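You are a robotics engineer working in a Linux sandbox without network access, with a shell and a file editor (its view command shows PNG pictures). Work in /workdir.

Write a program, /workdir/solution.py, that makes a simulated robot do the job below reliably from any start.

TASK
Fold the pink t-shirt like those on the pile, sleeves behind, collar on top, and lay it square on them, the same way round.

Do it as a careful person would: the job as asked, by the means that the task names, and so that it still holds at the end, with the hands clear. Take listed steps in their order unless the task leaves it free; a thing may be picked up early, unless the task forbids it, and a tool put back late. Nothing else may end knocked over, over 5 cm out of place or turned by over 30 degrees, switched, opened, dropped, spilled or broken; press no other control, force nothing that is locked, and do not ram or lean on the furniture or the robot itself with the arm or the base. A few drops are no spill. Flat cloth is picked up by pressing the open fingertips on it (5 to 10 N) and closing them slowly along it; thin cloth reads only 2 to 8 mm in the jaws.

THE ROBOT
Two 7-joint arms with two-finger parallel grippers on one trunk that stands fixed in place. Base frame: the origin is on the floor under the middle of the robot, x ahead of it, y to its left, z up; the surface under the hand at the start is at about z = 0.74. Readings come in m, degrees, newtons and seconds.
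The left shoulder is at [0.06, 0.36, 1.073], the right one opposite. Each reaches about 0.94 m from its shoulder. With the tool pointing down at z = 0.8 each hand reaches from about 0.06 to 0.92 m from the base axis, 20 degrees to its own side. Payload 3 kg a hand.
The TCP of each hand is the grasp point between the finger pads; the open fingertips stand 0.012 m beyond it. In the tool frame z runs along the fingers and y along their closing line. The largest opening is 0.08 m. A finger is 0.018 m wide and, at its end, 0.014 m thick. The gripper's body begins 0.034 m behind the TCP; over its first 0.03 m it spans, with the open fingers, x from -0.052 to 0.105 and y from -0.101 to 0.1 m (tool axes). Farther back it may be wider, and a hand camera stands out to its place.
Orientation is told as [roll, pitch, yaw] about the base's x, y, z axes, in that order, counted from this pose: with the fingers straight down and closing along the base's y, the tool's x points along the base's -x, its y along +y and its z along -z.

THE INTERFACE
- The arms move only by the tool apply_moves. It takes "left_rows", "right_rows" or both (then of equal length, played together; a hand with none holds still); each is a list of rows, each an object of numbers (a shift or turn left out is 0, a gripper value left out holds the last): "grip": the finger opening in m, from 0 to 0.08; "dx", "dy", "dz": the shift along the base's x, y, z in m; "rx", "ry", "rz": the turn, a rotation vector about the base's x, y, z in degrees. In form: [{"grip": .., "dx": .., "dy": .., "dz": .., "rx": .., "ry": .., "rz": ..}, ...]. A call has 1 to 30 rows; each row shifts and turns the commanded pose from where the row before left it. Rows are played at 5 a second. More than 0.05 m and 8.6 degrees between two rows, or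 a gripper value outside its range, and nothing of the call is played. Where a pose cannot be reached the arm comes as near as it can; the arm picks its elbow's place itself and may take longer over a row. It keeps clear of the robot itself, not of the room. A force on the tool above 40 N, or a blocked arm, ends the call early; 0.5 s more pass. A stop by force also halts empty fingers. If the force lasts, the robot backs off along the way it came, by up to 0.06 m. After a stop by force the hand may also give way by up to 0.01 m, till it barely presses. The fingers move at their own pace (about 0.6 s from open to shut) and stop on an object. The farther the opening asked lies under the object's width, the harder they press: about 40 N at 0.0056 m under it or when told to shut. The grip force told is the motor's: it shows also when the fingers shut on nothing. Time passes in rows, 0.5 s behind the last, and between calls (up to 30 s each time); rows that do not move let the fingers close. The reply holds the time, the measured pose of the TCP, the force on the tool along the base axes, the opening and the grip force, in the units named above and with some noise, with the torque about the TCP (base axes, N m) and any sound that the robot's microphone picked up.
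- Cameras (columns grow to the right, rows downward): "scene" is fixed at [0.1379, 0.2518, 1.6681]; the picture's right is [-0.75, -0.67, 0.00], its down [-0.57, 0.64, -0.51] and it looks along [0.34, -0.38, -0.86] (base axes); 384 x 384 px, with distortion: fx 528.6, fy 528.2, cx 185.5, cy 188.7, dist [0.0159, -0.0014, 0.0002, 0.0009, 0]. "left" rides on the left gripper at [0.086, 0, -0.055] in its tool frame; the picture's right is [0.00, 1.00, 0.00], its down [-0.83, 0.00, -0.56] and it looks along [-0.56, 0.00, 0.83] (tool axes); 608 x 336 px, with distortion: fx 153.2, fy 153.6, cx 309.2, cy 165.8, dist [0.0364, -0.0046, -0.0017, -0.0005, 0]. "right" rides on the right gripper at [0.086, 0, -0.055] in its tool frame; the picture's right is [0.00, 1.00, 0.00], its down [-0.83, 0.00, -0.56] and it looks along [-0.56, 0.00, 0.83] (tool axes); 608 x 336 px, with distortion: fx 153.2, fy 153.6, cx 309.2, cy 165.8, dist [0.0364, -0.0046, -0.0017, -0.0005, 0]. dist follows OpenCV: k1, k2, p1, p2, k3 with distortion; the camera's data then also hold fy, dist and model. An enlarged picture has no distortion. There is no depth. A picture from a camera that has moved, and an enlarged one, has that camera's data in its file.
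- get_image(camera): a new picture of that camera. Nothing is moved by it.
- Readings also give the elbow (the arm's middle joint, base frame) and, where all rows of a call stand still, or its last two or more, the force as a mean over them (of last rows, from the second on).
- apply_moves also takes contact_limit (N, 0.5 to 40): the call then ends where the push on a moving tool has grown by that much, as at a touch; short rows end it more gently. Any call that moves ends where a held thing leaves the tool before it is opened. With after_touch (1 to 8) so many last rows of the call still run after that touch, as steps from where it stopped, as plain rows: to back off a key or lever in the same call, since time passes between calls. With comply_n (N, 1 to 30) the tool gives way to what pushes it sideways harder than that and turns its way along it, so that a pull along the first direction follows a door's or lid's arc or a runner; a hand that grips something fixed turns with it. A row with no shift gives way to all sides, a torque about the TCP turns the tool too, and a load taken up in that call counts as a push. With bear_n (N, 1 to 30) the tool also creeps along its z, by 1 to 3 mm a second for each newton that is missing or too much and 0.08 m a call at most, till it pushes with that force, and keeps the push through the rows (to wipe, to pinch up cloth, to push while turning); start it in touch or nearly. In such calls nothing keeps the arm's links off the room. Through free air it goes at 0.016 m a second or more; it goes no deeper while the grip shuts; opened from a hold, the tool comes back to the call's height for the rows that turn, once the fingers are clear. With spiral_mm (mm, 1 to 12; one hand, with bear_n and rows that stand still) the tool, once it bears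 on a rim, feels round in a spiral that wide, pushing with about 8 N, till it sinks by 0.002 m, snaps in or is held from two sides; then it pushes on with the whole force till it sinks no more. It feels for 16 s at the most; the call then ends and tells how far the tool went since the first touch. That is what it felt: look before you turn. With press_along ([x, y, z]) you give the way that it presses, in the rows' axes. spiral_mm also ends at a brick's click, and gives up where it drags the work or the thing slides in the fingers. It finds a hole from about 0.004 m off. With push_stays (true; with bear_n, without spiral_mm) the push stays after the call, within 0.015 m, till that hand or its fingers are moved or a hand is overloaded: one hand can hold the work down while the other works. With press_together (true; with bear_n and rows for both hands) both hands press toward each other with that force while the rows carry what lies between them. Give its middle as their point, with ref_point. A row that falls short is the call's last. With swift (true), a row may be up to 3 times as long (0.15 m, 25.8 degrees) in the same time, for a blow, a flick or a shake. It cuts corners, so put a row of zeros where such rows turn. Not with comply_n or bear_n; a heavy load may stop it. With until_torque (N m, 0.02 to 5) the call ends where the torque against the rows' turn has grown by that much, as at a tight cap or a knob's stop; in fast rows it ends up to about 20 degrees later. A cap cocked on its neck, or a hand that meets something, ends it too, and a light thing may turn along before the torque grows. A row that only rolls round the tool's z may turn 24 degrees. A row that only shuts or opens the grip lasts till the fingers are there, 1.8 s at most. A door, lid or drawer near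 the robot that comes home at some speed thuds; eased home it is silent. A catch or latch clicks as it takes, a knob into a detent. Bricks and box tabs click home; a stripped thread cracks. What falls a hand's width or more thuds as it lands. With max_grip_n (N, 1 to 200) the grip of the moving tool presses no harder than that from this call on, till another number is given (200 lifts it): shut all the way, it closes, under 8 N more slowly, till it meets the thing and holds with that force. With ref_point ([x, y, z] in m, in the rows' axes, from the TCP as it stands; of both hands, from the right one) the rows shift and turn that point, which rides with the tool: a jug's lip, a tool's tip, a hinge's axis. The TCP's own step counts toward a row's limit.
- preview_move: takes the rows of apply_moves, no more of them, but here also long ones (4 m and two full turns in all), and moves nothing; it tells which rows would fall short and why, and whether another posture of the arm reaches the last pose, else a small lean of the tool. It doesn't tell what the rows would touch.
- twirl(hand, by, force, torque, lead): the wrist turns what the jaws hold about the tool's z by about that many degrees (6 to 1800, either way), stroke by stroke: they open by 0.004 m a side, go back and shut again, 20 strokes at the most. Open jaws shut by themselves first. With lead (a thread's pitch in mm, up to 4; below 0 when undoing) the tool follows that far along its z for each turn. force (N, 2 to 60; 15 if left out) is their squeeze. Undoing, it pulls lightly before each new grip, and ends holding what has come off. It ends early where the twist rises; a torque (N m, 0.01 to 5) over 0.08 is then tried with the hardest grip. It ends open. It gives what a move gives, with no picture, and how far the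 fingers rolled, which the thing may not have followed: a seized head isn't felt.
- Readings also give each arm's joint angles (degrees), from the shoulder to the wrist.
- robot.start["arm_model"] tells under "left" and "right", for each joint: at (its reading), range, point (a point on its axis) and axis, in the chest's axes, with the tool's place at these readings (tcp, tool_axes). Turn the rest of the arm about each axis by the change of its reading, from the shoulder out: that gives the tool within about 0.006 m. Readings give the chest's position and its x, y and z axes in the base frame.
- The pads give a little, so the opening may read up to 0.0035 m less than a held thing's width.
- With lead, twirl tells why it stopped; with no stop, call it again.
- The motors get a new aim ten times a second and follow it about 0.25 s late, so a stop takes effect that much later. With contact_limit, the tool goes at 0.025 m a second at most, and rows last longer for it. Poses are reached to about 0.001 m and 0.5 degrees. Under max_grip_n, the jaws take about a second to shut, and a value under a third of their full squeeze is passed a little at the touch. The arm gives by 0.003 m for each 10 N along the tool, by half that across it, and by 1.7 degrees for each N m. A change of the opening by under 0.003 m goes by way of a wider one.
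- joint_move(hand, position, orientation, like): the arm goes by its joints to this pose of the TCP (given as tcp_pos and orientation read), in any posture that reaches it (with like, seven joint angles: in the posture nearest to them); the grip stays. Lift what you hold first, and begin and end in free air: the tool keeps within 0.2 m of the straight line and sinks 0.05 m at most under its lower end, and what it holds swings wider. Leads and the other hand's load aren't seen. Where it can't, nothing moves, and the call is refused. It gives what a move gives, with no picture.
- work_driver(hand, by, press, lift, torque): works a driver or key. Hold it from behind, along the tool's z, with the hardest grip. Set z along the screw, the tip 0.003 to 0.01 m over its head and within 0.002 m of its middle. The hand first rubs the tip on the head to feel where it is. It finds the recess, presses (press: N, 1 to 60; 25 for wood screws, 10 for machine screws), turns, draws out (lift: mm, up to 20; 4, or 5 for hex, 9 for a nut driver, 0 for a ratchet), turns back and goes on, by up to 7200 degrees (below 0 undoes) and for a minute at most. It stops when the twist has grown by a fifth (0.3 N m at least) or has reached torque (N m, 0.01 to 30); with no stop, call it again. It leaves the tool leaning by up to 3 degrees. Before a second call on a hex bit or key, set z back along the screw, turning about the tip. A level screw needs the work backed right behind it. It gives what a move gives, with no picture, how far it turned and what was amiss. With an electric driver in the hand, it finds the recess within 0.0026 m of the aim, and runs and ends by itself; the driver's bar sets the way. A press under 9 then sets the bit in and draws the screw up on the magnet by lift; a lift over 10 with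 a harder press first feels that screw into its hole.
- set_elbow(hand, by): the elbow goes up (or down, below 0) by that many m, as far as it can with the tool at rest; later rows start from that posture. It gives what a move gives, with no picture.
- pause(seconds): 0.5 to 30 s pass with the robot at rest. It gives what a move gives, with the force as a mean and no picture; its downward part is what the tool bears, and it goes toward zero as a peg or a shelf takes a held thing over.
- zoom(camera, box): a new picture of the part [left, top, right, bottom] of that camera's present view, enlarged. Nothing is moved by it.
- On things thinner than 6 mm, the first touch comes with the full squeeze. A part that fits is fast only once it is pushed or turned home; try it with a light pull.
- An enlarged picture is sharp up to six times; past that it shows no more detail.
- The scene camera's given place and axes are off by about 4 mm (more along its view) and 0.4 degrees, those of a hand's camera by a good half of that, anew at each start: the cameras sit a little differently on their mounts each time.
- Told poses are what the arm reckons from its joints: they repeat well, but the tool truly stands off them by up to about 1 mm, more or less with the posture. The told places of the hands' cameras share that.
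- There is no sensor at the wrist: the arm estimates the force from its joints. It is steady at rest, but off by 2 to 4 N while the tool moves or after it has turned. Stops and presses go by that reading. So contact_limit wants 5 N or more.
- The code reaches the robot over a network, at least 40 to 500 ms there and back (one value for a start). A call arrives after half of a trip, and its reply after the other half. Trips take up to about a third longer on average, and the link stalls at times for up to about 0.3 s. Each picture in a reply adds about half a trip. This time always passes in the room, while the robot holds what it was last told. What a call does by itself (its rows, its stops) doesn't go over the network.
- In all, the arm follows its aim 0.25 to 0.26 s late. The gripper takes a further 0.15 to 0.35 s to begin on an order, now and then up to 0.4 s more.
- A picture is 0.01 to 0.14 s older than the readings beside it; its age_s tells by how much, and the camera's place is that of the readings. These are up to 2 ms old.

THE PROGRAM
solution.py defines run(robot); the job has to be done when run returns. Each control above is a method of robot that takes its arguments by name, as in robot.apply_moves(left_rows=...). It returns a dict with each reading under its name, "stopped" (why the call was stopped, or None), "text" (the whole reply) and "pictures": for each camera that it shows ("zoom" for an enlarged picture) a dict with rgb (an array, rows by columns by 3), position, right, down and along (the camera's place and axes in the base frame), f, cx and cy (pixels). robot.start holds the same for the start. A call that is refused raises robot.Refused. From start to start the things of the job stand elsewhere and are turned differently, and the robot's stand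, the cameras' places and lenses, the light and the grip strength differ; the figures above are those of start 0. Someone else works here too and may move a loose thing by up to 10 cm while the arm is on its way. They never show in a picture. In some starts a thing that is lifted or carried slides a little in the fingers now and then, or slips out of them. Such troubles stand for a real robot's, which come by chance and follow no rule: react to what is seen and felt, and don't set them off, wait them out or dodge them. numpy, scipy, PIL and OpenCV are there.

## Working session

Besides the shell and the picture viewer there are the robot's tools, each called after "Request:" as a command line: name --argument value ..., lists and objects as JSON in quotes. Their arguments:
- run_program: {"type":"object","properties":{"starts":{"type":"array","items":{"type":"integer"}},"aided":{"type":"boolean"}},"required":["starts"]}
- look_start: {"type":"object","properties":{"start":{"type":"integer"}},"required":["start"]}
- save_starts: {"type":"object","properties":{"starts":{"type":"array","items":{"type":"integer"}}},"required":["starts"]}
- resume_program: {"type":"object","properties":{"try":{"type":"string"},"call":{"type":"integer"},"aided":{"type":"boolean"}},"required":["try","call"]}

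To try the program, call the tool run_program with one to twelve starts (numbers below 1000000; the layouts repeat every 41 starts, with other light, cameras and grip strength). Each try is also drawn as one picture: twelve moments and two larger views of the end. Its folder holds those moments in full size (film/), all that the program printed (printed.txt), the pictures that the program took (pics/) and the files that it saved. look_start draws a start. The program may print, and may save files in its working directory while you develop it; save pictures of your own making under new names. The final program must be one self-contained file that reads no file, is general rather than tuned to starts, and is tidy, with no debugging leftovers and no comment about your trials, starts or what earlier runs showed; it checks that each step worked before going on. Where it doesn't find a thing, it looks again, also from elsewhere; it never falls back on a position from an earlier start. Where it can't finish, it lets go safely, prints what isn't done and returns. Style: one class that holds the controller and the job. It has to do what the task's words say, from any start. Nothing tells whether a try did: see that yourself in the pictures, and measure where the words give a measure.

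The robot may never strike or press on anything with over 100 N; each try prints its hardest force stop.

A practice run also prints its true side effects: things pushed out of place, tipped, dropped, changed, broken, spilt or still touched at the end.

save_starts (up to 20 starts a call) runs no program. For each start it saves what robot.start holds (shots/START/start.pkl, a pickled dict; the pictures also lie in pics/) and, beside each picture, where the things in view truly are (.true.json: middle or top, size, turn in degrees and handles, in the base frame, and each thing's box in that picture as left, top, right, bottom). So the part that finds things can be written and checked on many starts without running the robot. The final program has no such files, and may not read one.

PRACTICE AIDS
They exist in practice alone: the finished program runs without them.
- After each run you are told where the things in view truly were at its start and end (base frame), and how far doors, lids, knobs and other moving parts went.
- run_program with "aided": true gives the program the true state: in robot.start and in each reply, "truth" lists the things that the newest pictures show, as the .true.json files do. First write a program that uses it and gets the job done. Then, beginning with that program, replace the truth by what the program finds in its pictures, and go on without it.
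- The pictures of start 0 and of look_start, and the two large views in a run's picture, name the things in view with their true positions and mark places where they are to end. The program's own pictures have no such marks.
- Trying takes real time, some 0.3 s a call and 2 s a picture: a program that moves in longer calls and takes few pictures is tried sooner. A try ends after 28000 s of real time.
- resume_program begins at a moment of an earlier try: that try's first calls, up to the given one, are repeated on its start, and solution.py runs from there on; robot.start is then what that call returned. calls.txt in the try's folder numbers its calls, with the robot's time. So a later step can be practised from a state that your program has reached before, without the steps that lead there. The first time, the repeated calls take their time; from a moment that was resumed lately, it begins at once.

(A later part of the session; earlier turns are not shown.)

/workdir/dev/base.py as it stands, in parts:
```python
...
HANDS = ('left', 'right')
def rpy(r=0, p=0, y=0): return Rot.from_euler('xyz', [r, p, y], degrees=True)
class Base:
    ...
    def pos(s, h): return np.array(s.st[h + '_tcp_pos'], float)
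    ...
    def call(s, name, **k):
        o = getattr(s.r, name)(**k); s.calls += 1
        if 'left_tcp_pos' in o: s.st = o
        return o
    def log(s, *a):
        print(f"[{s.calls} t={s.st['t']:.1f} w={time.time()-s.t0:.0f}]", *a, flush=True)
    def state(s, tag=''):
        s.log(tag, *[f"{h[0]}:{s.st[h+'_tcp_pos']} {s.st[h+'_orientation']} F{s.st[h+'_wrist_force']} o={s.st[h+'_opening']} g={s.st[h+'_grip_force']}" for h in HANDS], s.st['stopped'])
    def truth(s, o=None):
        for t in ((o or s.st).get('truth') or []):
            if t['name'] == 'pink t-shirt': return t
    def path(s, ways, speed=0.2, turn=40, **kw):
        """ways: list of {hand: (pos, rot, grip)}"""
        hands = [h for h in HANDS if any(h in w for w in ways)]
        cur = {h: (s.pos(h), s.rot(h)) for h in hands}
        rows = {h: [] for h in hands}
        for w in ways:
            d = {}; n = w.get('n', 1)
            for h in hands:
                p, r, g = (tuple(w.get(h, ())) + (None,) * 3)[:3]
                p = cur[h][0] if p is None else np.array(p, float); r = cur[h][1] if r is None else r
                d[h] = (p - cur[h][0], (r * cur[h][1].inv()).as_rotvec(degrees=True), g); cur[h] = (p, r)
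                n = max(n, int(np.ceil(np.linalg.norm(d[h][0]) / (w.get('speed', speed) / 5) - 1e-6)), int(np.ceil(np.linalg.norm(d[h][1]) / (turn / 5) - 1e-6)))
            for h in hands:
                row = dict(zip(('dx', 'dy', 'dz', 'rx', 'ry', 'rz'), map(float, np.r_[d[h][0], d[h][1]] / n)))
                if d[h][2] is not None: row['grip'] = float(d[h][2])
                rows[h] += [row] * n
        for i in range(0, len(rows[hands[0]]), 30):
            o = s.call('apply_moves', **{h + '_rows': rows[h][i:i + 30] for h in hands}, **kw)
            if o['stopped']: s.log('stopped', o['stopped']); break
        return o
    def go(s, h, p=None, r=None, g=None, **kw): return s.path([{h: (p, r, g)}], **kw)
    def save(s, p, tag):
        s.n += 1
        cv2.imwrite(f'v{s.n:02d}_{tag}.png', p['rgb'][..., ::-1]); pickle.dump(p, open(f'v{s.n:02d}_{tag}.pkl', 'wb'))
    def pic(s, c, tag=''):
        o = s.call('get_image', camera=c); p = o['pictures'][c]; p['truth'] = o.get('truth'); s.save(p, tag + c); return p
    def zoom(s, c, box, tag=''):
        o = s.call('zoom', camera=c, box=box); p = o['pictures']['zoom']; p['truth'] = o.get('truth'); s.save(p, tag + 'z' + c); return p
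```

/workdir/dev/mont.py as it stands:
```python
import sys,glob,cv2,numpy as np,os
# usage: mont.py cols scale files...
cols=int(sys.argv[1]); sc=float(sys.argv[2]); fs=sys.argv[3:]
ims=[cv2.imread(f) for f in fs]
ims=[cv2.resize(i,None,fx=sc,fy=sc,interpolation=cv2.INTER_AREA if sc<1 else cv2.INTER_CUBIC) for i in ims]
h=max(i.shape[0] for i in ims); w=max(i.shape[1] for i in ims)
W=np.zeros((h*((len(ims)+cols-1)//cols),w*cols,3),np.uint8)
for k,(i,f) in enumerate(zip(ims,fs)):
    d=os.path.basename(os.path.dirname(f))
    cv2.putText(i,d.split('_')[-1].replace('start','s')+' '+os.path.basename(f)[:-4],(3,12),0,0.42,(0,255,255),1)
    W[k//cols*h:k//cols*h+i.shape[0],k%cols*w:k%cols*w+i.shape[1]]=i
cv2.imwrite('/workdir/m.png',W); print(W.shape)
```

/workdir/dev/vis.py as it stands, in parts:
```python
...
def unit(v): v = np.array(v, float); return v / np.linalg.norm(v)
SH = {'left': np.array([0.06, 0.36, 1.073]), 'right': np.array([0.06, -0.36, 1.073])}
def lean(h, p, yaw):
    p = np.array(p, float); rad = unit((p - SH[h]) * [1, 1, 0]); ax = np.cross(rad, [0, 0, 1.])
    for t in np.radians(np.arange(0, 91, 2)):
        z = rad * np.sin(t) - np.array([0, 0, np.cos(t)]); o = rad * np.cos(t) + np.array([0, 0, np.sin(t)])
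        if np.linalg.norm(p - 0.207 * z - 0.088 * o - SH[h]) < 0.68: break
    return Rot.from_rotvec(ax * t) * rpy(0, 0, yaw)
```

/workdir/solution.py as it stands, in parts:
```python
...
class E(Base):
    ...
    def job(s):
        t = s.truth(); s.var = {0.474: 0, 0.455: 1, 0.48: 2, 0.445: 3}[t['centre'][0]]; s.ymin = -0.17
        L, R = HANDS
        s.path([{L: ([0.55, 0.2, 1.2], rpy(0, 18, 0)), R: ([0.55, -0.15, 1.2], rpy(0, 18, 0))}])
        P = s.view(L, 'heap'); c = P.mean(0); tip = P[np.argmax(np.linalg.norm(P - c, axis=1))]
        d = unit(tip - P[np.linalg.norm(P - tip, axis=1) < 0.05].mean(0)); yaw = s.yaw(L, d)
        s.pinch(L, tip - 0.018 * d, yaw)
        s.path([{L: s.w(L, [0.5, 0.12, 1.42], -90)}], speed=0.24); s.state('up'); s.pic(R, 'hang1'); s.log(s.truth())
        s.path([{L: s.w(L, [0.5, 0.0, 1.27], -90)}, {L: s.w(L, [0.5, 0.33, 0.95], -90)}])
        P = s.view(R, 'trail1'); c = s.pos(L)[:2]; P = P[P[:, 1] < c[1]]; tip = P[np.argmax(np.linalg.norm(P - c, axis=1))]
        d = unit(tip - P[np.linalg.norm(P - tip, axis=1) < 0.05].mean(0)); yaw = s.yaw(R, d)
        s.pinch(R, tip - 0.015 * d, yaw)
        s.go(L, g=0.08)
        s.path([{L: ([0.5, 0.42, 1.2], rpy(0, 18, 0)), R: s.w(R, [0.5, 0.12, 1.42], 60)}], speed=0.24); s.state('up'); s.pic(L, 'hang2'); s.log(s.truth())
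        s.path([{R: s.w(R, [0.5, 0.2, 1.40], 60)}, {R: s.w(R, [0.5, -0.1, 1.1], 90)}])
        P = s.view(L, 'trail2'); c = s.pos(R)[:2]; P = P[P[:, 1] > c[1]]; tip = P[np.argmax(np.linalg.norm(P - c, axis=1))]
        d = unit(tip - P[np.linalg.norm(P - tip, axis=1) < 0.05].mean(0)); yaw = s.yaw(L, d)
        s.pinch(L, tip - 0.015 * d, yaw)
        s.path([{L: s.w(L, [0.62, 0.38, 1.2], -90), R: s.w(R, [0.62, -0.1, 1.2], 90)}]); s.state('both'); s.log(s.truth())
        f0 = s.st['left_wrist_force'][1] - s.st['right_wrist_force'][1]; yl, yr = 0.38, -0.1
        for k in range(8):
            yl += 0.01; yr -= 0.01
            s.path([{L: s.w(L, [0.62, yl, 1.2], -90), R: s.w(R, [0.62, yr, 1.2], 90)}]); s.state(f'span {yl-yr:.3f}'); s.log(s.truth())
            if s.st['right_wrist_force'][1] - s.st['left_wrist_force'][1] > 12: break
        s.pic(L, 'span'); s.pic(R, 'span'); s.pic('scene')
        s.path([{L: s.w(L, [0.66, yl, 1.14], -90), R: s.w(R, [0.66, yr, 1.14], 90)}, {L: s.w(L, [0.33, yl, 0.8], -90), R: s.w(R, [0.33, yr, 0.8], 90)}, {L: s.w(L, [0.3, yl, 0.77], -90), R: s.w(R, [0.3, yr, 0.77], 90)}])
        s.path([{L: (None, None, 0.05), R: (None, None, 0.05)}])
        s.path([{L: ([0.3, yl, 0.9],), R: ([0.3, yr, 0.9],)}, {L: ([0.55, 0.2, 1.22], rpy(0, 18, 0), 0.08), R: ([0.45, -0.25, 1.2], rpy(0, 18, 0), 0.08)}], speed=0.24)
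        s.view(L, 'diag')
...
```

View /workdir/m.png

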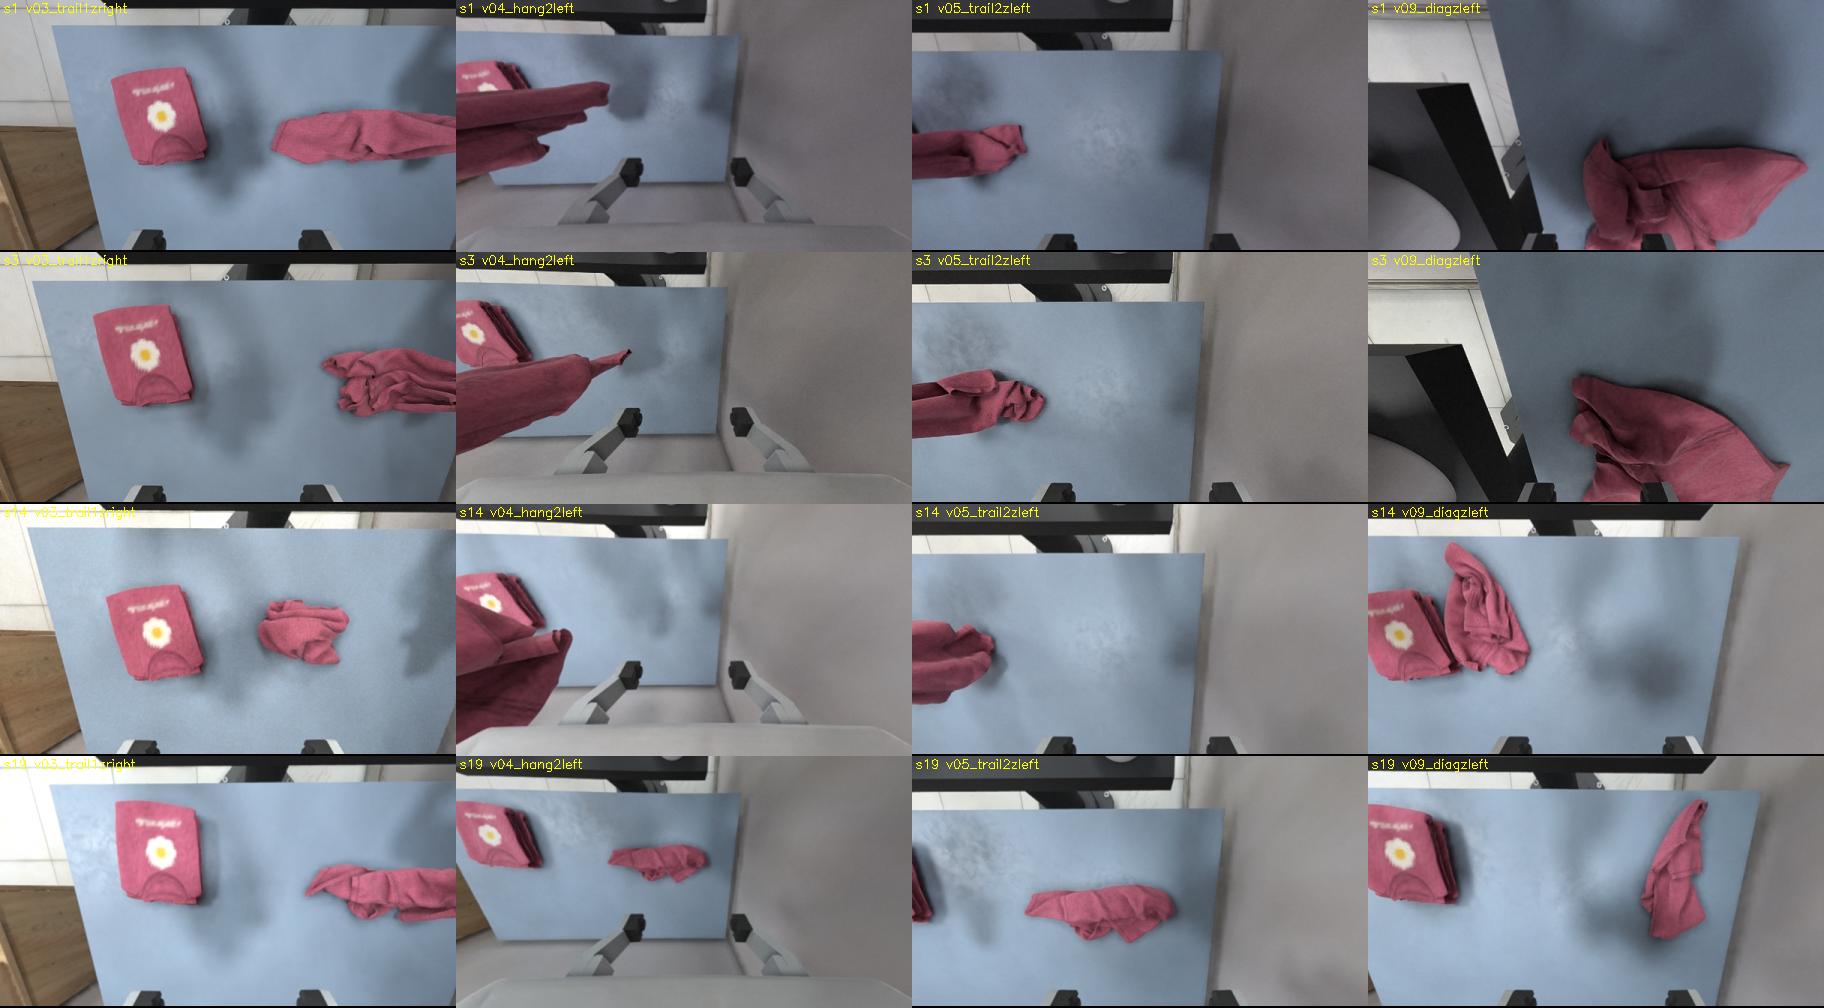

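```bash
cd /workdir; grep -E "^\[(2[6-9]|3[0-9]) " runs/004_start3/printed.txt | cut -c1-250; cat runs/004_start3/calls.txt | tail -8; python3 -c "
import pickle
for s in (1,3):
  p=pickle.load(open(f'runs/004_start{s}/v09_diagzleft.pkl','rb')); print({k:v for k,v in p.items() if k not in('rgb','truth')})
"; python3 dev/mont.py 3 1 runs/004_start3/v0[678]*.png $(ls runs/004_start3/film/11*) $(ls runs/004_start1/film/11*) runs/004_start1/v06*.png
```

```text
[26 t=56.9 w=515] span 0.580 l:[0.6207, 0.429, 1.1992] [-0.3, -0.1, -89.9] F[1.0, -8.4, -0.7] o=0.0062 g=11.7 r:[0.6196, -0.1489, 1.1997] [0.0, 0.1, 89.9] F[-1.1, 7.1, 0.2] o=0.0034 g=26.7 None
[26 t=56.9 w=515] {'name': 'pink t-shirt', 'centre': [0.62, 0.166, 1.108], 'corners': [[0.614, 0.452, 1.193], [0.619, -0.16, 1.188], [0.619, -0.16, 1.188], [0.623, 0.451, 1.188]], 'top_z': 1.209, 'own_corners': [[0.619, -0.16, 1.188], [0.641, 0.131, 
[33 t=70.2 w=645] diag {'name': 'pink t-shirt', 'centre': [0.363, 0.232, 0.747], 'corners': [[0.236, 0.023, 0.763], [0.505, 0.036, 0.75], [0.508, 0.384, 0.742], [0.283, 0.477, 0.744]], 'top_z': 0.777, 'own_corners': [[0.282, -0.025, 0.742], [0.453, 0
26 56.9 s apply_moves
27 57.2 s get_image
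28 57.7 s get_image
29 58.2 s get_image
30 65.1 s apply_moves
31 67.3 s apply_moves
32 70.2 s apply_moves
33 70.5 s zoom
{'position': array([0.2975, 0.5077, 0.8893]), 'right': array([1.    , 0.007 , 0.0024]), 'down': array([ 0.0044, -0.8313,  0.5558]), 'along': array([ 0.0058, -0.5558, -0.8313]), 'f': 235.0, 'cx': 310.5, 'cy': 244.0, 'age_s': 0.038}
{'position': array([0.3016, 0.5191, 0.8791]), 'right': array([ 1.0e+00, -3.4e-03, -4.0e-04]), 'down': array([-0.0026, -0.8255,  0.5645]), 'along': array([-0.0022, -0.5644, -0.8255]), 'f': 235.0, 'cx': 310.5, 'cy': 244.0, 'age_s': 0.123}
(800, 1920, 3)
```

View /workdir/m.png

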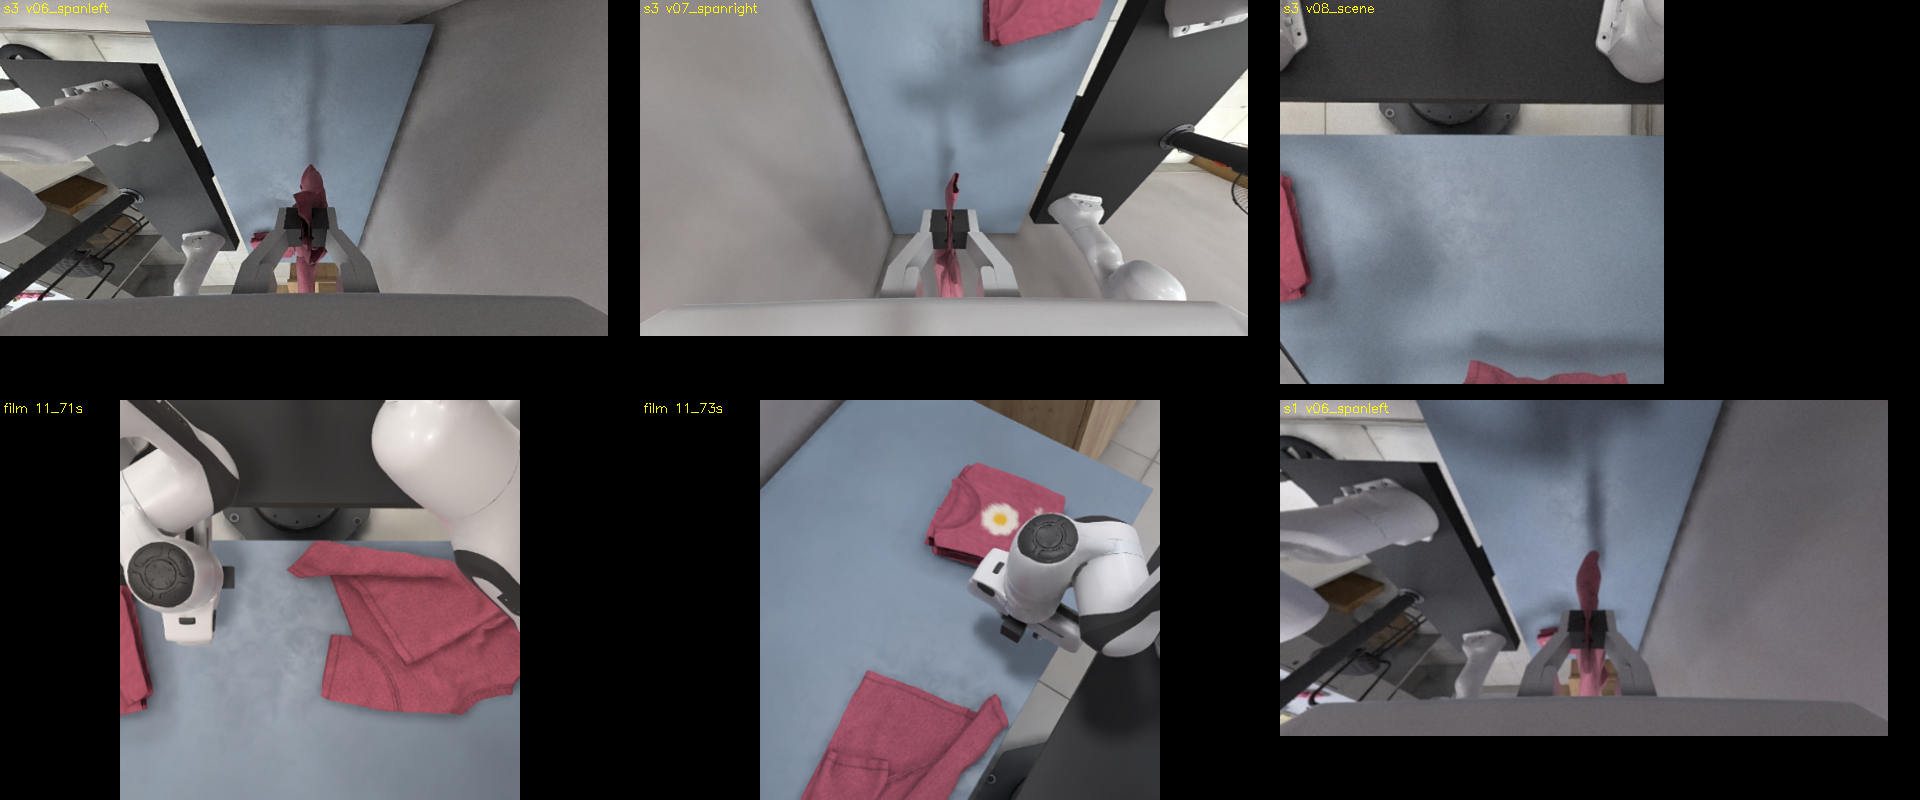

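```bash
cd /workdir; python3 - <<'EOF'
s=open('dev/base.py').read()
s=s.replace("""print(f"[{s.calls} t={s.st['t']:.1f} w={time.time()-s.t0:.0f}]", *a, flush=True)""","""print(f"[{s.calls} t={s.st['t']:.1f} w={time.time()-s.t0:.0f}]", *a, file=open('log.txt', 'a'))""")
s=s.replace("""            if o['stopped']: s.log('stopped', o['stopped']); break
""","""            if o['stopped']: s.log('stopped', o['stopped']); break
            extra = [l for l in o['text'].split('\\n') if not l.startswith(('t:', 'left_', 'right_', 'chest', 'left joints', 'right joints'))]
            if extra: s.log('TEXT', extra)
""")
s=s.replace("""    def path(s,""","""    def tr(s, tag='', o=None):
        t = s.truth(o)
        if t: s.log(tag, 'OC', t['own_corners'], 'N', t['neck'], 'top', t['top_z'], 'open', t['lies_open'])
    def path(s,""")
open('dev/base.py','w').write(s)
s=open('dev/vis.py').read()
s=s.replace("np.radians(np.arange(0, 91, 2))","np.radians(sorted(np.arange(-40, 91, 2), key=abs))").replace("if np.linalg.norm(p - 0.207 * z - 0.088 * o - SH[h]) < 0.68","if 0.25 < np.linalg.norm(p - 0.207 * z - 0.088 * o - SH[h]) < 0.69")
s+='''
L, R = HANDS
class X(Base):
    ymin = -0.17
    def w(s, h, p, yaw, g=None): return (p, lean(h, p, yaw), g)
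    def yaw(s, h, d):
        a = np.degrees(np.arctan2(d[1], d[0])); c = -45 if h == 'left' else 45
        return (a - c + 90) % 180 - 90 + c
    def pinch(s, pts, yaws, op=0.05, z=0.76, n=6):
        s.path([{h: s.w(h, [*pts[h], z + 0.07], yaws[h], op) for h in pts}, {h: s.w(h, [*pts[h], z], yaws[h]) for h in pts} | {'speed': 0.12}], speed=0.24)
        s.state('over')
        s.call('apply_moves', **{h + '_rows': [{}, {'grip': 0}] for h in pts}, bear_n=n); s.state('shut'); s.tr()
    def two(s, ways, yaws, **k):
        return s.path([{L: s.w(L, a, yaws[L]), R: s.w(R, b, yaws[R])} for a, b in ways], **k)
    def free(s, at, tag, op=0.04):
        s.path([{L: (None, None, op), R: (None, None, op)}])
        s.path([{h: (s.pos(h) + [0, 0, 0.08],) for h in HANDS}, {L: ([at[0] + 0.06, at[1], 1.22], rpy(0, 18, 0), 0.08), R: ([0.45, -0.3, 1.2], rpy(0, 18, 0), 0.08)}], speed=0.24)
        p = s.zoom(L, [120, 0, 498, 207], tag); s.tr(tag, p); return p
'''
open('dev/vis.py','w').write(s)
EOF
cat > dev/e3.py <<'EOF'
def run(robot):
    s = X(robot); s.pic('scene'); s.st = robot.pause(seconds=0.5); s.state(); s.tr()
    s.path([{L: ([0.4, 0.42, 0.86],), R: ([0.36, -0.13, 0.88],)}])
    s.free([0.45, 0.22], 'diag')
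    oc = np.array(s.truth()['own_corners'])[:, :2]
    a = oc[1] + 0.025 * unit([-1, -0.1]); b = oc[0] + [0, 0.02]
    s.pinch({L: a}, {L: -40}); s.go(L, [0.40, 0.26, 0.86], rpy(0, 0, -90))
    s.pinch({R: b}, {R: 90}); Y = {L: -90, R: 90}
    s.two([([0.5, 0.28, 1.1], [0.5, 0.02, 1.1]), ([0.74, 0.28, 1.3], [0.74, 0.02, 1.3])], Y); s.state('up'); s.tr()
    yl, yr = 0.28, 0.02
    for k in range(8):
        yl += 0.01; yr -= 0.01
        s.two([([0.74, yl, 1.3], [0.74, yr, 1.3])], Y); s.state(f'span {yl-yr:.3f}'); s.tr()
        if s.st['right_wrist_force'][1] - s.st['left_wrist_force'][1] > 9: break
    yl -= 0.005; yr += 0.005
    s.two([([x, yl, z], [x, yr, z]) for x, z in [(0.82, 1.27), (0.76, 1.16), (0.4, 0.8), (0.33, 0.765)]], Y)
    s.free([0.57, 0.15], 'flat')
    s.zoom(L, [210, 0, 410, 110], 'a'); s.zoom(L, [210, 90, 410, 200], 'b')
EOF
cat dev/base.py dev/vis.py dev/e3.py > solution.py
```

```text
(no output)
```

Request:
resume_program --try "004_start3" --call 32 --aided true

```text
start 3: the program ran to its end; ended at 122 s after 26 calls; force stops 0; side effects: none; picture: runs/005_start3/film.png
truly, at the start (base frame, m): pink t-shirt middle [0.455, 0.027, 0.765], its own corners (two of the hem, then the upper outer ends) [[0.372, 0.051, 0.742], [0.444, -0.004, 0.754], [0.462, 0.129, 0.741], [0.419, -0.039, 0.741]], the middle of its top edge [0.544, 0.092, 0.743], 19% lying open; folded pink t-shirt middle [0.422, -0.373, 0.792], turned -82.0 degrees; folded pink t-shirt middle [0.428, -0.374, 0.771], turned -80.0 degrees; folded pink t-shirt middle [0.433, -0.367, 0.75], turned -83.0 degrees
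truly, at the end (base frame, m): pink t-shirt middle [0.591, 0.361, 0.756], its own corners (two of the hem, then the upper outer ends) [[0.61, 0.306, 0.756], [0.33, 0.337, 0.749], [0.685, 0.429, 0.776], [0.68, 0.262, 0.742]], the middle of its top edge [0.754, 0.45, 0.742], 31% lying open; folded pink t-shirt middle [0.422, -0.373, 0.792], turned -82.0 degrees; folded pink t-shirt middle [0.428, -0.374, 0.771], turned -80.0 degrees
```

```bash
cd /workdir; d=$(ls -d runs/* | tail -1); cat $d/log.txt; python3 dev/mont.py 2 1.3 $d/v0[2-5]*.png
```

```text
[1 t=71.9 w=2]  l:[0.3017, 0.4333, 0.8244] [0.0, -0.1, -90.1] F[0.5, -2.4, -0.9] o=0.0502 g=0.1 r:[0.2994, -0.1519, 0.8569] [0.3, -0.1, 89.9] F[-1.1, 0.3, 0.6] o=0.0499 g=0.0 None
[1 t=71.9 w=2]  OC [[0.282, -0.025, 0.742], [0.453, 0.186, 0.759], [0.295, 0.471, 0.741], [0.507, 0.048, 0.741]] N [0.519, 0.324, 0.742] top 0.777 open 0.58
[5 t=78.4 w=7] diag OC [[0.282, -0.025, 0.742], [0.453, 0.186, 0.759], [0.295, 0.471, 0.741], [0.507, 0.048, 0.741]] N [0.519, 0.324, 0.742] top 0.777 open 0.58
[6 t=82.0 w=13] over l:[0.4294, 0.1836, 0.7594] [-0.4, 0.0, -40.1] F[1.4, 1.3, 0.0] o=0.0499 g=0.1 r:[0.4497, -0.3004, 1.2009] [-0.4, 17.9, 0.1] F[-0.4, 1.2, 4.3] o=0.08 g=0.2 None
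[7 t=88.1 w=57] shut l:[0.4295, 0.1832, 0.7564] [-0.4, 0.1, -40.0] F[-0.6, 1.5, 6.0] o=0.0047 g=7.8 r:[0.4497, -0.3003, 1.2009] [-0.4, 17.9, 0.1] F[-0.1, 1.2, 5.1] o=0.08 g=0.0 None
[7 t=88.1 w=57]  OC [[0.303, -0.029, 0.742], [0.442, 0.174, 0.749], [0.295, 0.473, 0.741], [0.5, 0.05, 0.742]] N [0.517, 0.319, 0.742] top 0.776 open 0.55
[9 t=94.1 w=108] over l:[0.3996, 0.2603, 0.8577] [0.4, 0.1, -90.1] F[0.9, -1.9, -0.5] o=0.0043 g=7.5 r:[0.2817, -0.0051, 0.7606] [0.5, 0.1, 89.9] F[-0.6, 1.4, 0.6] o=0.0499 g=0.0 None
[10 t=95.9 w=123] shut l:[0.3996, 0.2604, 0.8577] [0.3, 0.1, -90.1] F[0.6, -1.9, -0.9] o=0.0043 g=7.3 r:[0.2825, -0.0051, 0.7566] [0.3, 0.0, 89.7] F[-1.0, 0.8, 0.3] o=0.0 g=19.1 None
[10 t=95.9 w=123]  OC [[0.413, 0.017, 0.742], [0.401, 0.245, 0.85], [0.295, 0.473, 0.741], [0.5, 0.05, 0.742]] N [0.52, 0.324, 0.742] top 0.864 open 0.55
[11 t=101.4 w=173] up l:[0.7397, 0.2791, 1.3] [13.5, -1.6, -90.1] F[0.4, -0.5, -2.2] o=0.0047 g=7.6 r:[0.7399, 0.0198, 1.299] [-30.5, -15.7, 94.4] F[-1.6, 0.5, 0.3] o=0.0 g=19.3 None
[11 t=101.4 w=173]  OC [[0.759, 0.242, 0.98], [0.743, 0.263, 1.294], [0.76, 0.354, 0.92], [0.703, 0.196, 0.761]] N [0.725, 0.373, 0.822] top 1.307 open 0.14
[12 t=103.1 w=186] span 0.280 l:[0.74, 0.2916, 1.2997] [14.0, -1.7, -90.1] F[-0.8, -1.2, -1.3] o=0.0047 g=7.3 r:[0.7395, 0.0101, 1.3001] [-28.8, -14.5, 94.0] F[-1.1, 1.4, 0.1] o=0.0 g=19.2 None
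[12 t=103.1 w=186]  OC [[0.761, 0.246, 0.982], [0.743, 0.275, 1.293], [0.795, 0.35, 0.921], [0.718, 0.227, 0.757]] N [0.774, 0.378, 0.821] top 1.307 open 0.12
[13 t=104.2 w=195] span 0.300 l:[0.7403, 0.2995, 1.3003] [12.4, -0.8, -90.2] F[0.9, -1.1, -1.8] o=0.0047 g=7.4 r:[0.7404, 0.0003, 1.3005] [-28.8, -14.5, 93.5] F[-1.0, 1.5, -0.7] o=0.0 g=19.4 None
[13 t=104.2 w=195]  OC [[0.778, 0.269, 0.981], [0.743, 0.283, 1.293], [0.77, 0.378, 0.922], [0.739, 0.231, 0.758]] N [0.736, 0.396, 0.823] top 1.307 open 0.12
[14 t=105.2 w=204] span 0.320 l:[0.7404, 0.3102, 1.2994] [11.8, -0.9, -90.2] F[0.8, -1.2, -1.3] o=0.0047 g=7.4 r:[0.7403, -0.0102, 1.2995] [-27.3, -13.3, 93.2] F[-1.1, 2.6, -1.4] o=0.0 g=19.3 None
[14 t=105.2 w=204]  OC [[0.773, 0.273, 0.981], [0.743, 0.294, 1.293], [0.781, 0.382, 0.92], [0.729, 0.23, 0.759]] N [0.752, 0.404, 0.821] top 1.306 open 0.12
[15 t=106.2 w=212] span 0.340 l:[0.7394, 0.3198, 1.3] [11.8, -0.9, -90.2] F[0.5, -1.3, -2.2] o=0.0047 g=7.3 r:[0.7392, -0.0201, 1.3004] [-27.3, -12.7, 93.2] F[-1.8, 2.6, -1.7] o=0.0 g=19.2 None
[15 t=106.2 w=212]  OC [[0.773, 0.281, 0.981], [0.742, 0.304, 1.293], [0.782, 0.389, 0.92], [0.731, 0.234, 0.76]] N [0.757, 0.41, 0.821] top 1.307 open 0.12
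[16 t=107.2 w=220] span 0.360 l:[0.7401, 0.3296, 1.3006] [11.9, -0.4, -89.7] F[-0.1, -1.2, -1.1] o=0.0047 g=7.2 r:[0.74, -0.0296, 1.2996] [-25.7, -11.8, 92.9] F[-1.1, 1.7, -1.1] o=0.0 g=19.7 None
[16 t=107.2 w=220]  OC [[0.777, 0.295, 0.982], [0.743, 0.313, 1.294], [0.778, 0.403, 0.921], [0.735, 0.248, 0.76]] N [0.748, 0.423, 0.822] top 1.308 open 0.13
[17 t=108.2 w=228] span 0.380 l:[0.7399, 0.34, 1.2996] [12.3, -0.4, -90.2] F[0.2, -0.8, -1.7] o=0.0047 g=7.3 r:[0.7403, -0.0398, 1.3003] [-25.7, -11.8, 92.9] F[-1.2, 2.0, -2.0] o=0.0 g=19.7 None
[17 t=108.2 w=228]  OC [[0.773, 0.304, 0.981], [0.743, 0.324, 1.293], [0.781, 0.412, 0.92], [0.728, 0.26, 0.759]] N [0.754, 0.433, 0.822] top 1.307 open 0.12
[18 t=109.2 w=235] span 0.400 l:[0.7397, 0.3508, 1.3007] [11.8, 0.1, -90.1] F[0.6, -1.1, -1.9] o=0.0047 g=7.1 r:[0.7398, -0.0503, 1.3006] [-24.2, -10.4, 92.1] F[-1.4, 0.1, -0.6] o=0.0 g=19.1 None
[18 t=109.2 w=235]  OC [[0.775, 0.316, 0.982], [0.743, 0.334, 1.294], [0.779, 0.424, 0.921], [0.734, 0.269, 0.761]] N [0.75, 0.443, 0.822] top 1.308 open 0.12
[19 t=110.4 w=241] span 0.420 l:[0.7399, 0.3595, 1.2998] [11.8, 0.1, -90.2] F[0.7, -1.4, -2.2] o=0.0047 g=7.2 r:[0.7401, -0.0603, 1.2989] [-23.7, -10.0, 92.0] F[-1.6, 0.6, 0.6] o=0.0 g=19.7 None
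[19 t=110.4 w=241]  OC [[0.774, 0.328, 0.98], [0.743, 0.343, 1.293], [0.778, 0.439, 0.922], [0.735, 0.285, 0.759]] N [0.749, 0.463, 0.823] top 1.307 open 0.12
[23 t=120.8 w=305] flat OC [[0.61, 0.306, 0.756], [0.33, 0.337, 0.749], [0.685, 0.429, 0.776], [0.68, 0.262, 0.742]] N [0.754, 0.45, 0.742] top 0.795 open 0.31
(866, 1580, 3)
```

View /workdir/m.png

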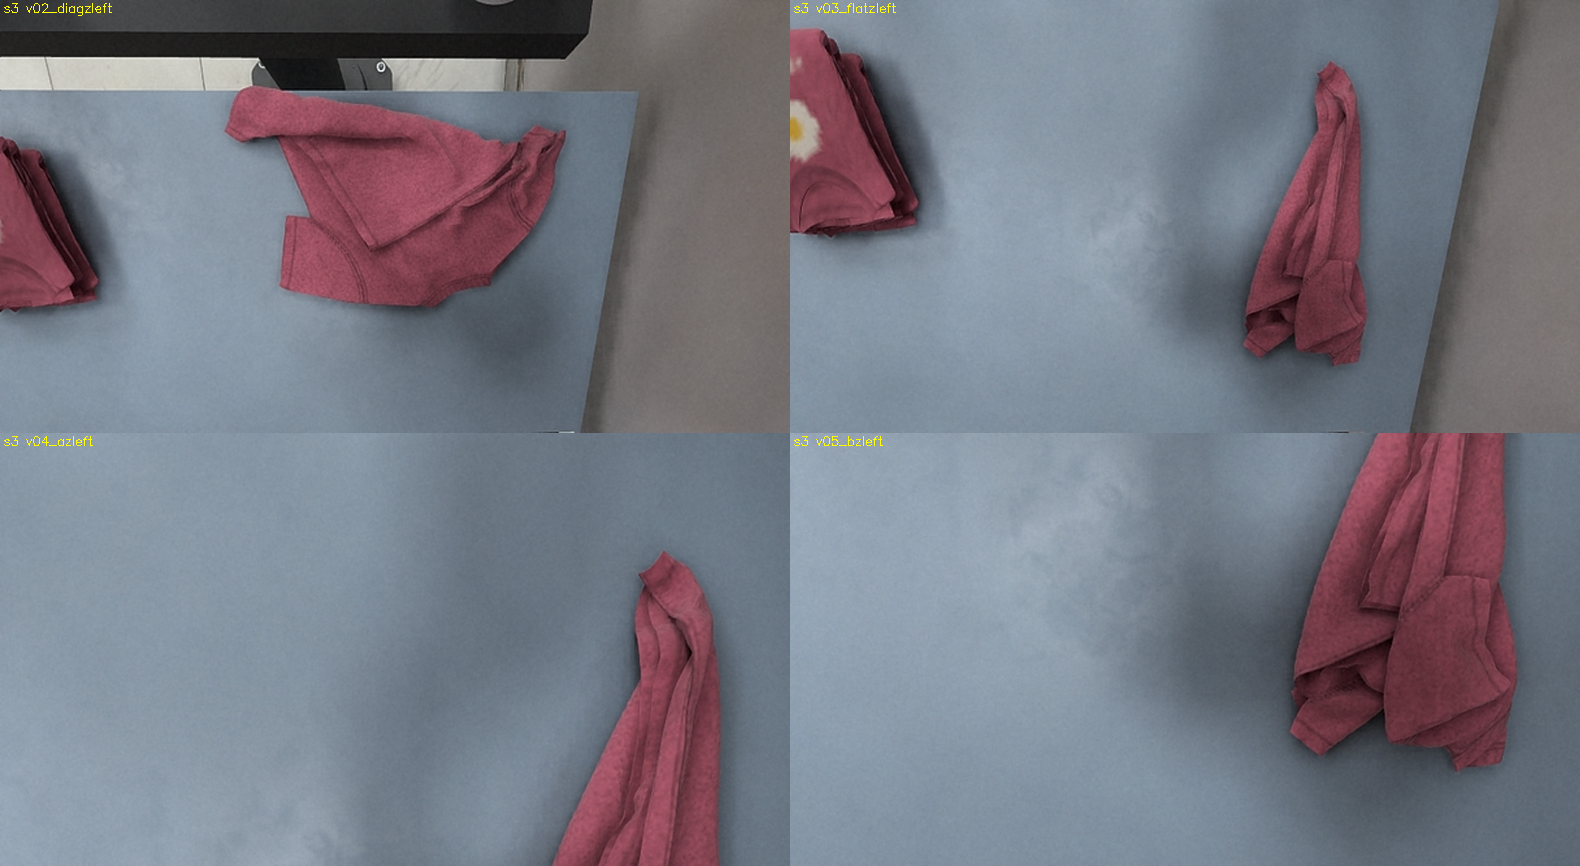

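```bash
cd /workdir; cat > dev/e3.py <<'EOF'
def run(robot):
    s = X(robot); s.pic('scene'); s.st = robot.pause(seconds=0.5); s.state(); s.tr()
    s.path([{L: ([0.4, 0.42, 0.86],), R: ([0.36, -0.13, 0.88],)}])
    oc = np.array(s.truth()['own_corners'])[:, :2]
    a = oc[1] + 0.02 * unit([-1, -0.1]); b = oc[0] + [0, 0.02]
    s.pinch({L: a, R: b}, {L: -130, R: 90}, z=0.756); Y = {L: -90, R: 90}
    s.two([([0.4, 0.22, 0.9], [0.35, -0.01, 0.9]), ([0.5, 0.28, 1.1], [0.5, 0.02, 1.1]), ([0.74, 0.28, 1.3], [0.74, 0.02, 1.3])], Y); s.state('up'); s.tr()
    yl, yr = 0.28, 0.02
    for k in range(8):
        yl += 0.01; yr -= 0.01
        s.two([([0.74, yl, 1.3], [0.74, yr, 1.3])], Y); s.state(f'span {yl-yr:.3f}'); s.tr()
        if s.st['right_wrist_force'][1] - s.st['left_wrist_force'][1] > 9: break
    yl -= 0.01; yr += 0.01
    s.two([([x, yl, z], [x, yr, z]) for x, z in [(0.82, 1.27), (0.76, 1.16), (0.4, 0.8), (0.33, 0.765)]], Y)
    s.free([0.55, 0.15], 'flat')
    s.zoom(L, [210, 0, 410, 110], 'a'); s.zoom(L, [210, 90, 410, 200], 'b')
EOF
cat dev/base.py dev/vis.py dev/e3.py > solution.py
```

```text
(no output)
```

Request:
resume_program --try "004_start3" --call 32 --aided true

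```text
start 3: the program ran to its end; ended at 104 s after 16 calls; force stops 0; side effects: none; picture: runs/006_start3/film.png
truly, at the start (base frame, m): pink t-shirt middle [0.455, 0.027, 0.765], its own corners (two of the hem, then the upper outer ends) [[0.372, 0.051, 0.742], [0.444, -0.004, 0.754], [0.462, 0.129, 0.741], [0.419, -0.039, 0.741]], the middle of its top edge [0.544, 0.092, 0.743], 19% lying open; folded pink t-shirt middle [0.422, -0.373, 0.792], turned -82.0 degrees; folded pink t-shirt middle [0.428, -0.374, 0.771], turned -80.0 degrees; folded pink t-shirt middle [0.433, -0.367, 0.75], turned -83.0 degrees
truly, at the end (base frame, m): pink t-shirt middle [0.419, 0.262, 0.75], its own corners (two of the hem, then the upper outer ends) [[0.341, -0.015, 0.743], [0.311, 0.314, 0.775], [0.642, 0.331, 0.741], [0.456, 0.241, 0.75]], the middle of its top edge [0.409, 0.454, 0.75], 43% lying open; folded pink t-shirt middle [0.422, -0.373, 0.792], turned -82.0 degrees; folded pink t-shirt middle [0.428, -0.374, 0.771], turned -80.0 degrees
```

```bash
cd /workdir; d=$(ls -d runs/* | tail -1); tail -n +3 $d/log.txt; python3 dev/mont.py 2 1.3 $d/v0[2-5]*.png
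```

```text
[3 t=76.7 w=11] over l:[0.4333, 0.1841, 0.7569] [0.2, 0.0, -130.0] F[-0.2, -2.6, 2.2] o=0.0502 g=0.1 r:[0.2817, -0.0043, 0.7551] [-0.2, 0.2, 89.9] F[-0.9, 1.6, 0.0] o=0.0499 g=0.0 None
[4 t=82.7 w=61] shut l:[0.4332, 0.1843, 0.7565] [0.2, 0.0, -129.7] F[-2.0, -2.5, 6.1] o=0.005 g=27.6 r:[0.2818, -0.0046, 0.7528] [-0.2, 0.1, 89.9] F[-1.4, 0.1, 6.4] o=0.004 g=10.0 None
[4 t=82.7 w=61]  OC [[0.281, -0.028, 0.748], [0.44, 0.192, 0.769], [0.3, 0.473, 0.741], [0.495, 0.062, 0.742]] N [0.524, 0.319, 0.743] top 0.775 open 0.53
[5 t=87.5 w=102] up l:[0.7399, 0.2804, 1.299] [14.1, -1.7, -90.4] F[0.0, -1.4, -1.2] o=0.005 g=27.3 r:[0.7391, 0.0204, 1.2986] [-30.2, -15.9, 94.4] F[-3.1, 0.2, 0.6] o=0.004 g=9.6 None
[5 t=87.5 w=102]  OC [[0.742, 0.0, 1.288], [0.738, 0.292, 1.311], [0.741, 0.35, 0.946], [0.769, 0.214, 1.168]] N [0.823, 0.332, 1.185] top 1.313 open 0.15
[6 t=88.6 w=109] span 0.280 l:[0.7402, 0.2893, 1.2998] [13.9, -1.3, -90.2] F[-0.3, -0.8, -0.1] o=0.005 g=27.1 r:[0.74, 0.0099, 1.2997] [-28.9, -14.9, 94.0] F[-2.5, 1.2, -0.3] o=0.004 g=9.7 None
[6 t=88.6 w=109]  OC [[0.743, -0.011, 1.289], [0.739, 0.301, 1.312], [0.721, 0.359, 0.946], [0.748, 0.225, 1.167]] N [0.816, 0.345, 1.181] top 1.313 open 0.16
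[7 t=89.7 w=119] span 0.300 l:[0.7402, 0.2996, 1.2998] [12.0, -0.9, -90.3] F[-1.5, -1.5, -1.8] o=0.005 g=27.1 r:[0.7401, -0.0006, 1.3001] [-29.0, -13.9, 93.5] F[-3.2, 1.0, 0.0] o=0.004 g=9.8 None
[7 t=89.7 w=119]  OC [[0.743, -0.021, 1.29], [0.739, 0.311, 1.312], [0.708, 0.374, 0.947], [0.75, 0.238, 1.165]] N [0.811, 0.358, 1.178] top 1.314 open 0.17
[8 t=90.7 w=126] span 0.320 l:[0.7396, 0.3101, 1.3012] [12.0, -1.0, -89.8] F[0.3, -3.5, -1.5] o=0.005 g=27.3 r:[0.7397, -0.0092, 1.3] [-27.3, -13.5, 93.2] F[-2.1, 2.9, -1.3] o=0.004 g=9.8 None
[8 t=90.7 w=126]  OC [[0.743, -0.03, 1.29], [0.738, 0.322, 1.313], [0.704, 0.361, 0.945], [0.747, 0.249, 1.166]] N [0.809, 0.367, 1.178] top 1.315 open 0.16
[9 t=91.8 w=132] span 0.340 l:[0.7399, 0.3186, 1.2994] [11.8, -0.7, -90.0] F[0.8, -5.9, -1.8] o=0.005 g=27.0 r:[0.7401, -0.0188, 1.2993] [-27.2, -13.0, 93.2] F[-2.7, 5.3, -0.7] o=0.004 g=10.0 None
[9 t=91.8 w=132]  OC [[0.743, -0.04, 1.29], [0.739, 0.33, 1.311], [0.697, 0.353, 0.943], [0.751, 0.256, 1.165]] N [0.805, 0.376, 1.173] top 1.313 open 0.16
[13 t=102.8 w=208] flat OC [[0.341, -0.015, 0.743], [0.311, 0.314, 0.775], [0.642, 0.331, 0.741], [0.456, 0.241, 0.75]] N [0.409, 0.454, 0.75] top 0.779 open 0.43
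(866, 1580, 3)
```

View /workdir/m.png

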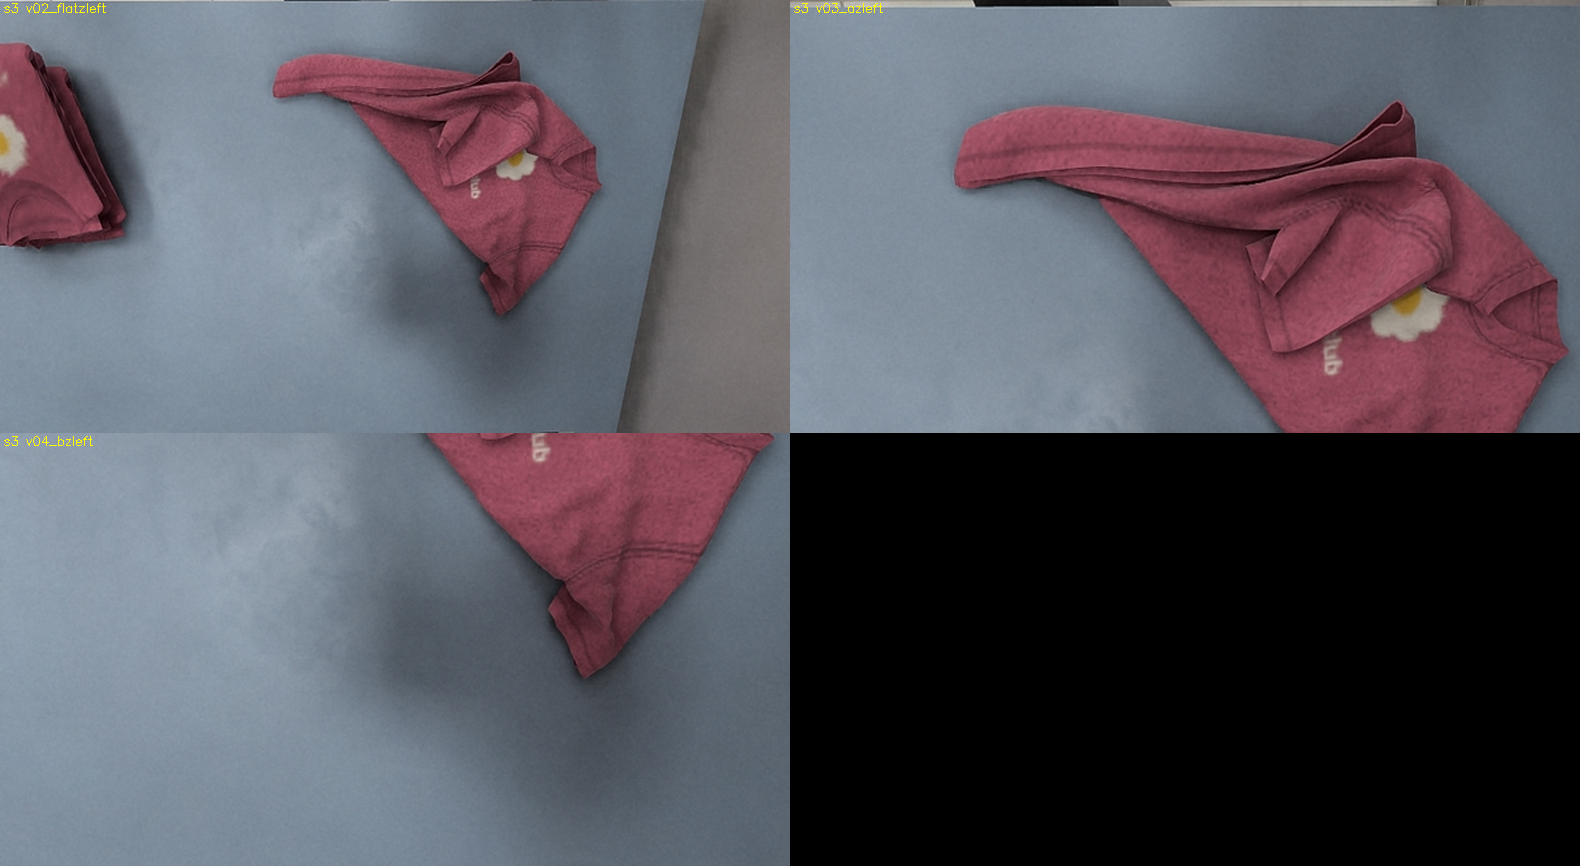

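```bash
cd /workdir; cat > dev/e3.py <<'EOF'
def run(robot):
    s = X(robot); s.pic('scene'); s.st = robot.pause(seconds=0.5); s.state(); s.tr()
    s.path([{L: ([0.4, 0.42, 0.86],), R: ([0.36, -0.13, 0.88],)}])
    oc = np.array(s.truth()['own_corners'])[:, :2]
    a = oc[2] + [0.022, -0.016]; b = oc[3] + [-0.002, 0.025]
    s.pinch({L: a, R: b}, {L: -20, R: 75}, z=0.756); Y = {L: -90, R: 90}
    s.two([([0.42, 0.38, 0.95], [0.52, 0.0, 0.95]), ([0.55, 0.35, 1.15], [0.55, -0.05, 1.15]), ([0.74, 0.35, 1.25], [0.74, -0.05, 1.25])], Y); s.state('up'); s.tr()
    yl, yr = 0.35, -0.05
    for k in range(8):
        yl += 0.01; yr -= 0.01
        s.two([([0.74, yl, 1.25], [0.74, yr, 1.25])], Y); s.state(f'span {yl-yr:.3f}'); s.tr()
        if s.st['right_wrist_force'][1] - s.st['left_wrist_force'][1] > 7: break
    yl -= 0.01; yr += 0.01
    s.two([([x, yl, z], [x, yr, z]) for x, z in [(0.84, 1.2), (0.78, 1.1), (0.42, 0.8), (0.35, 0.765)]], Y)
    s.free([0.55, 0.15], 'flat')
    s.zoom(L, [210, 0, 410, 110], 'a'); s.zoom(L, [210, 90, 410, 200], 'b')
EOF
cat dev/base.py dev/vis.py dev/e3.py > solution.py
```

```text
(no output)
```

Request:
resume_program --try "004_start3" --call 32 --aided true

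```text
start 3: the program ran to its end; ended at 104 s after 16 calls; force stops 0; side effects: none; picture: runs/007_start3/film.png
truly, at the start (base frame, m): pink t-shirt middle [0.455, 0.027, 0.765], its own corners (two of the hem, then the upper outer ends) [[0.372, 0.051, 0.742], [0.444, -0.004, 0.754], [0.462, 0.129, 0.741], [0.419, -0.039, 0.741]], the middle of its top edge [0.544, 0.092, 0.743], 19% lying open; folded pink t-shirt middle [0.422, -0.373, 0.792], turned -82.0 degrees; folded pink t-shirt middle [0.428, -0.374, 0.771], turned -80.0 degrees; folded pink t-shirt middle [0.433, -0.367, 0.75], turned -83.0 degrees
truly, at the end (base frame, m): pink t-shirt middle [0.436, 0.173, 0.747], its own corners (two of the hem, then the upper outer ends) [[0.667, 0.011, 0.742], [0.643, 0.342, 0.742], [0.354, 0.411, 0.755], [0.352, -0.085, 0.746]], the middle of its top edge [0.442, 0.162, 0.746], 66% lying open; folded pink t-shirt middle [0.422, -0.373, 0.792], turned -82.0 degrees; folded pink t-shirt middle [0.428, -0.374, 0.771], turned -80.0 degrees
```

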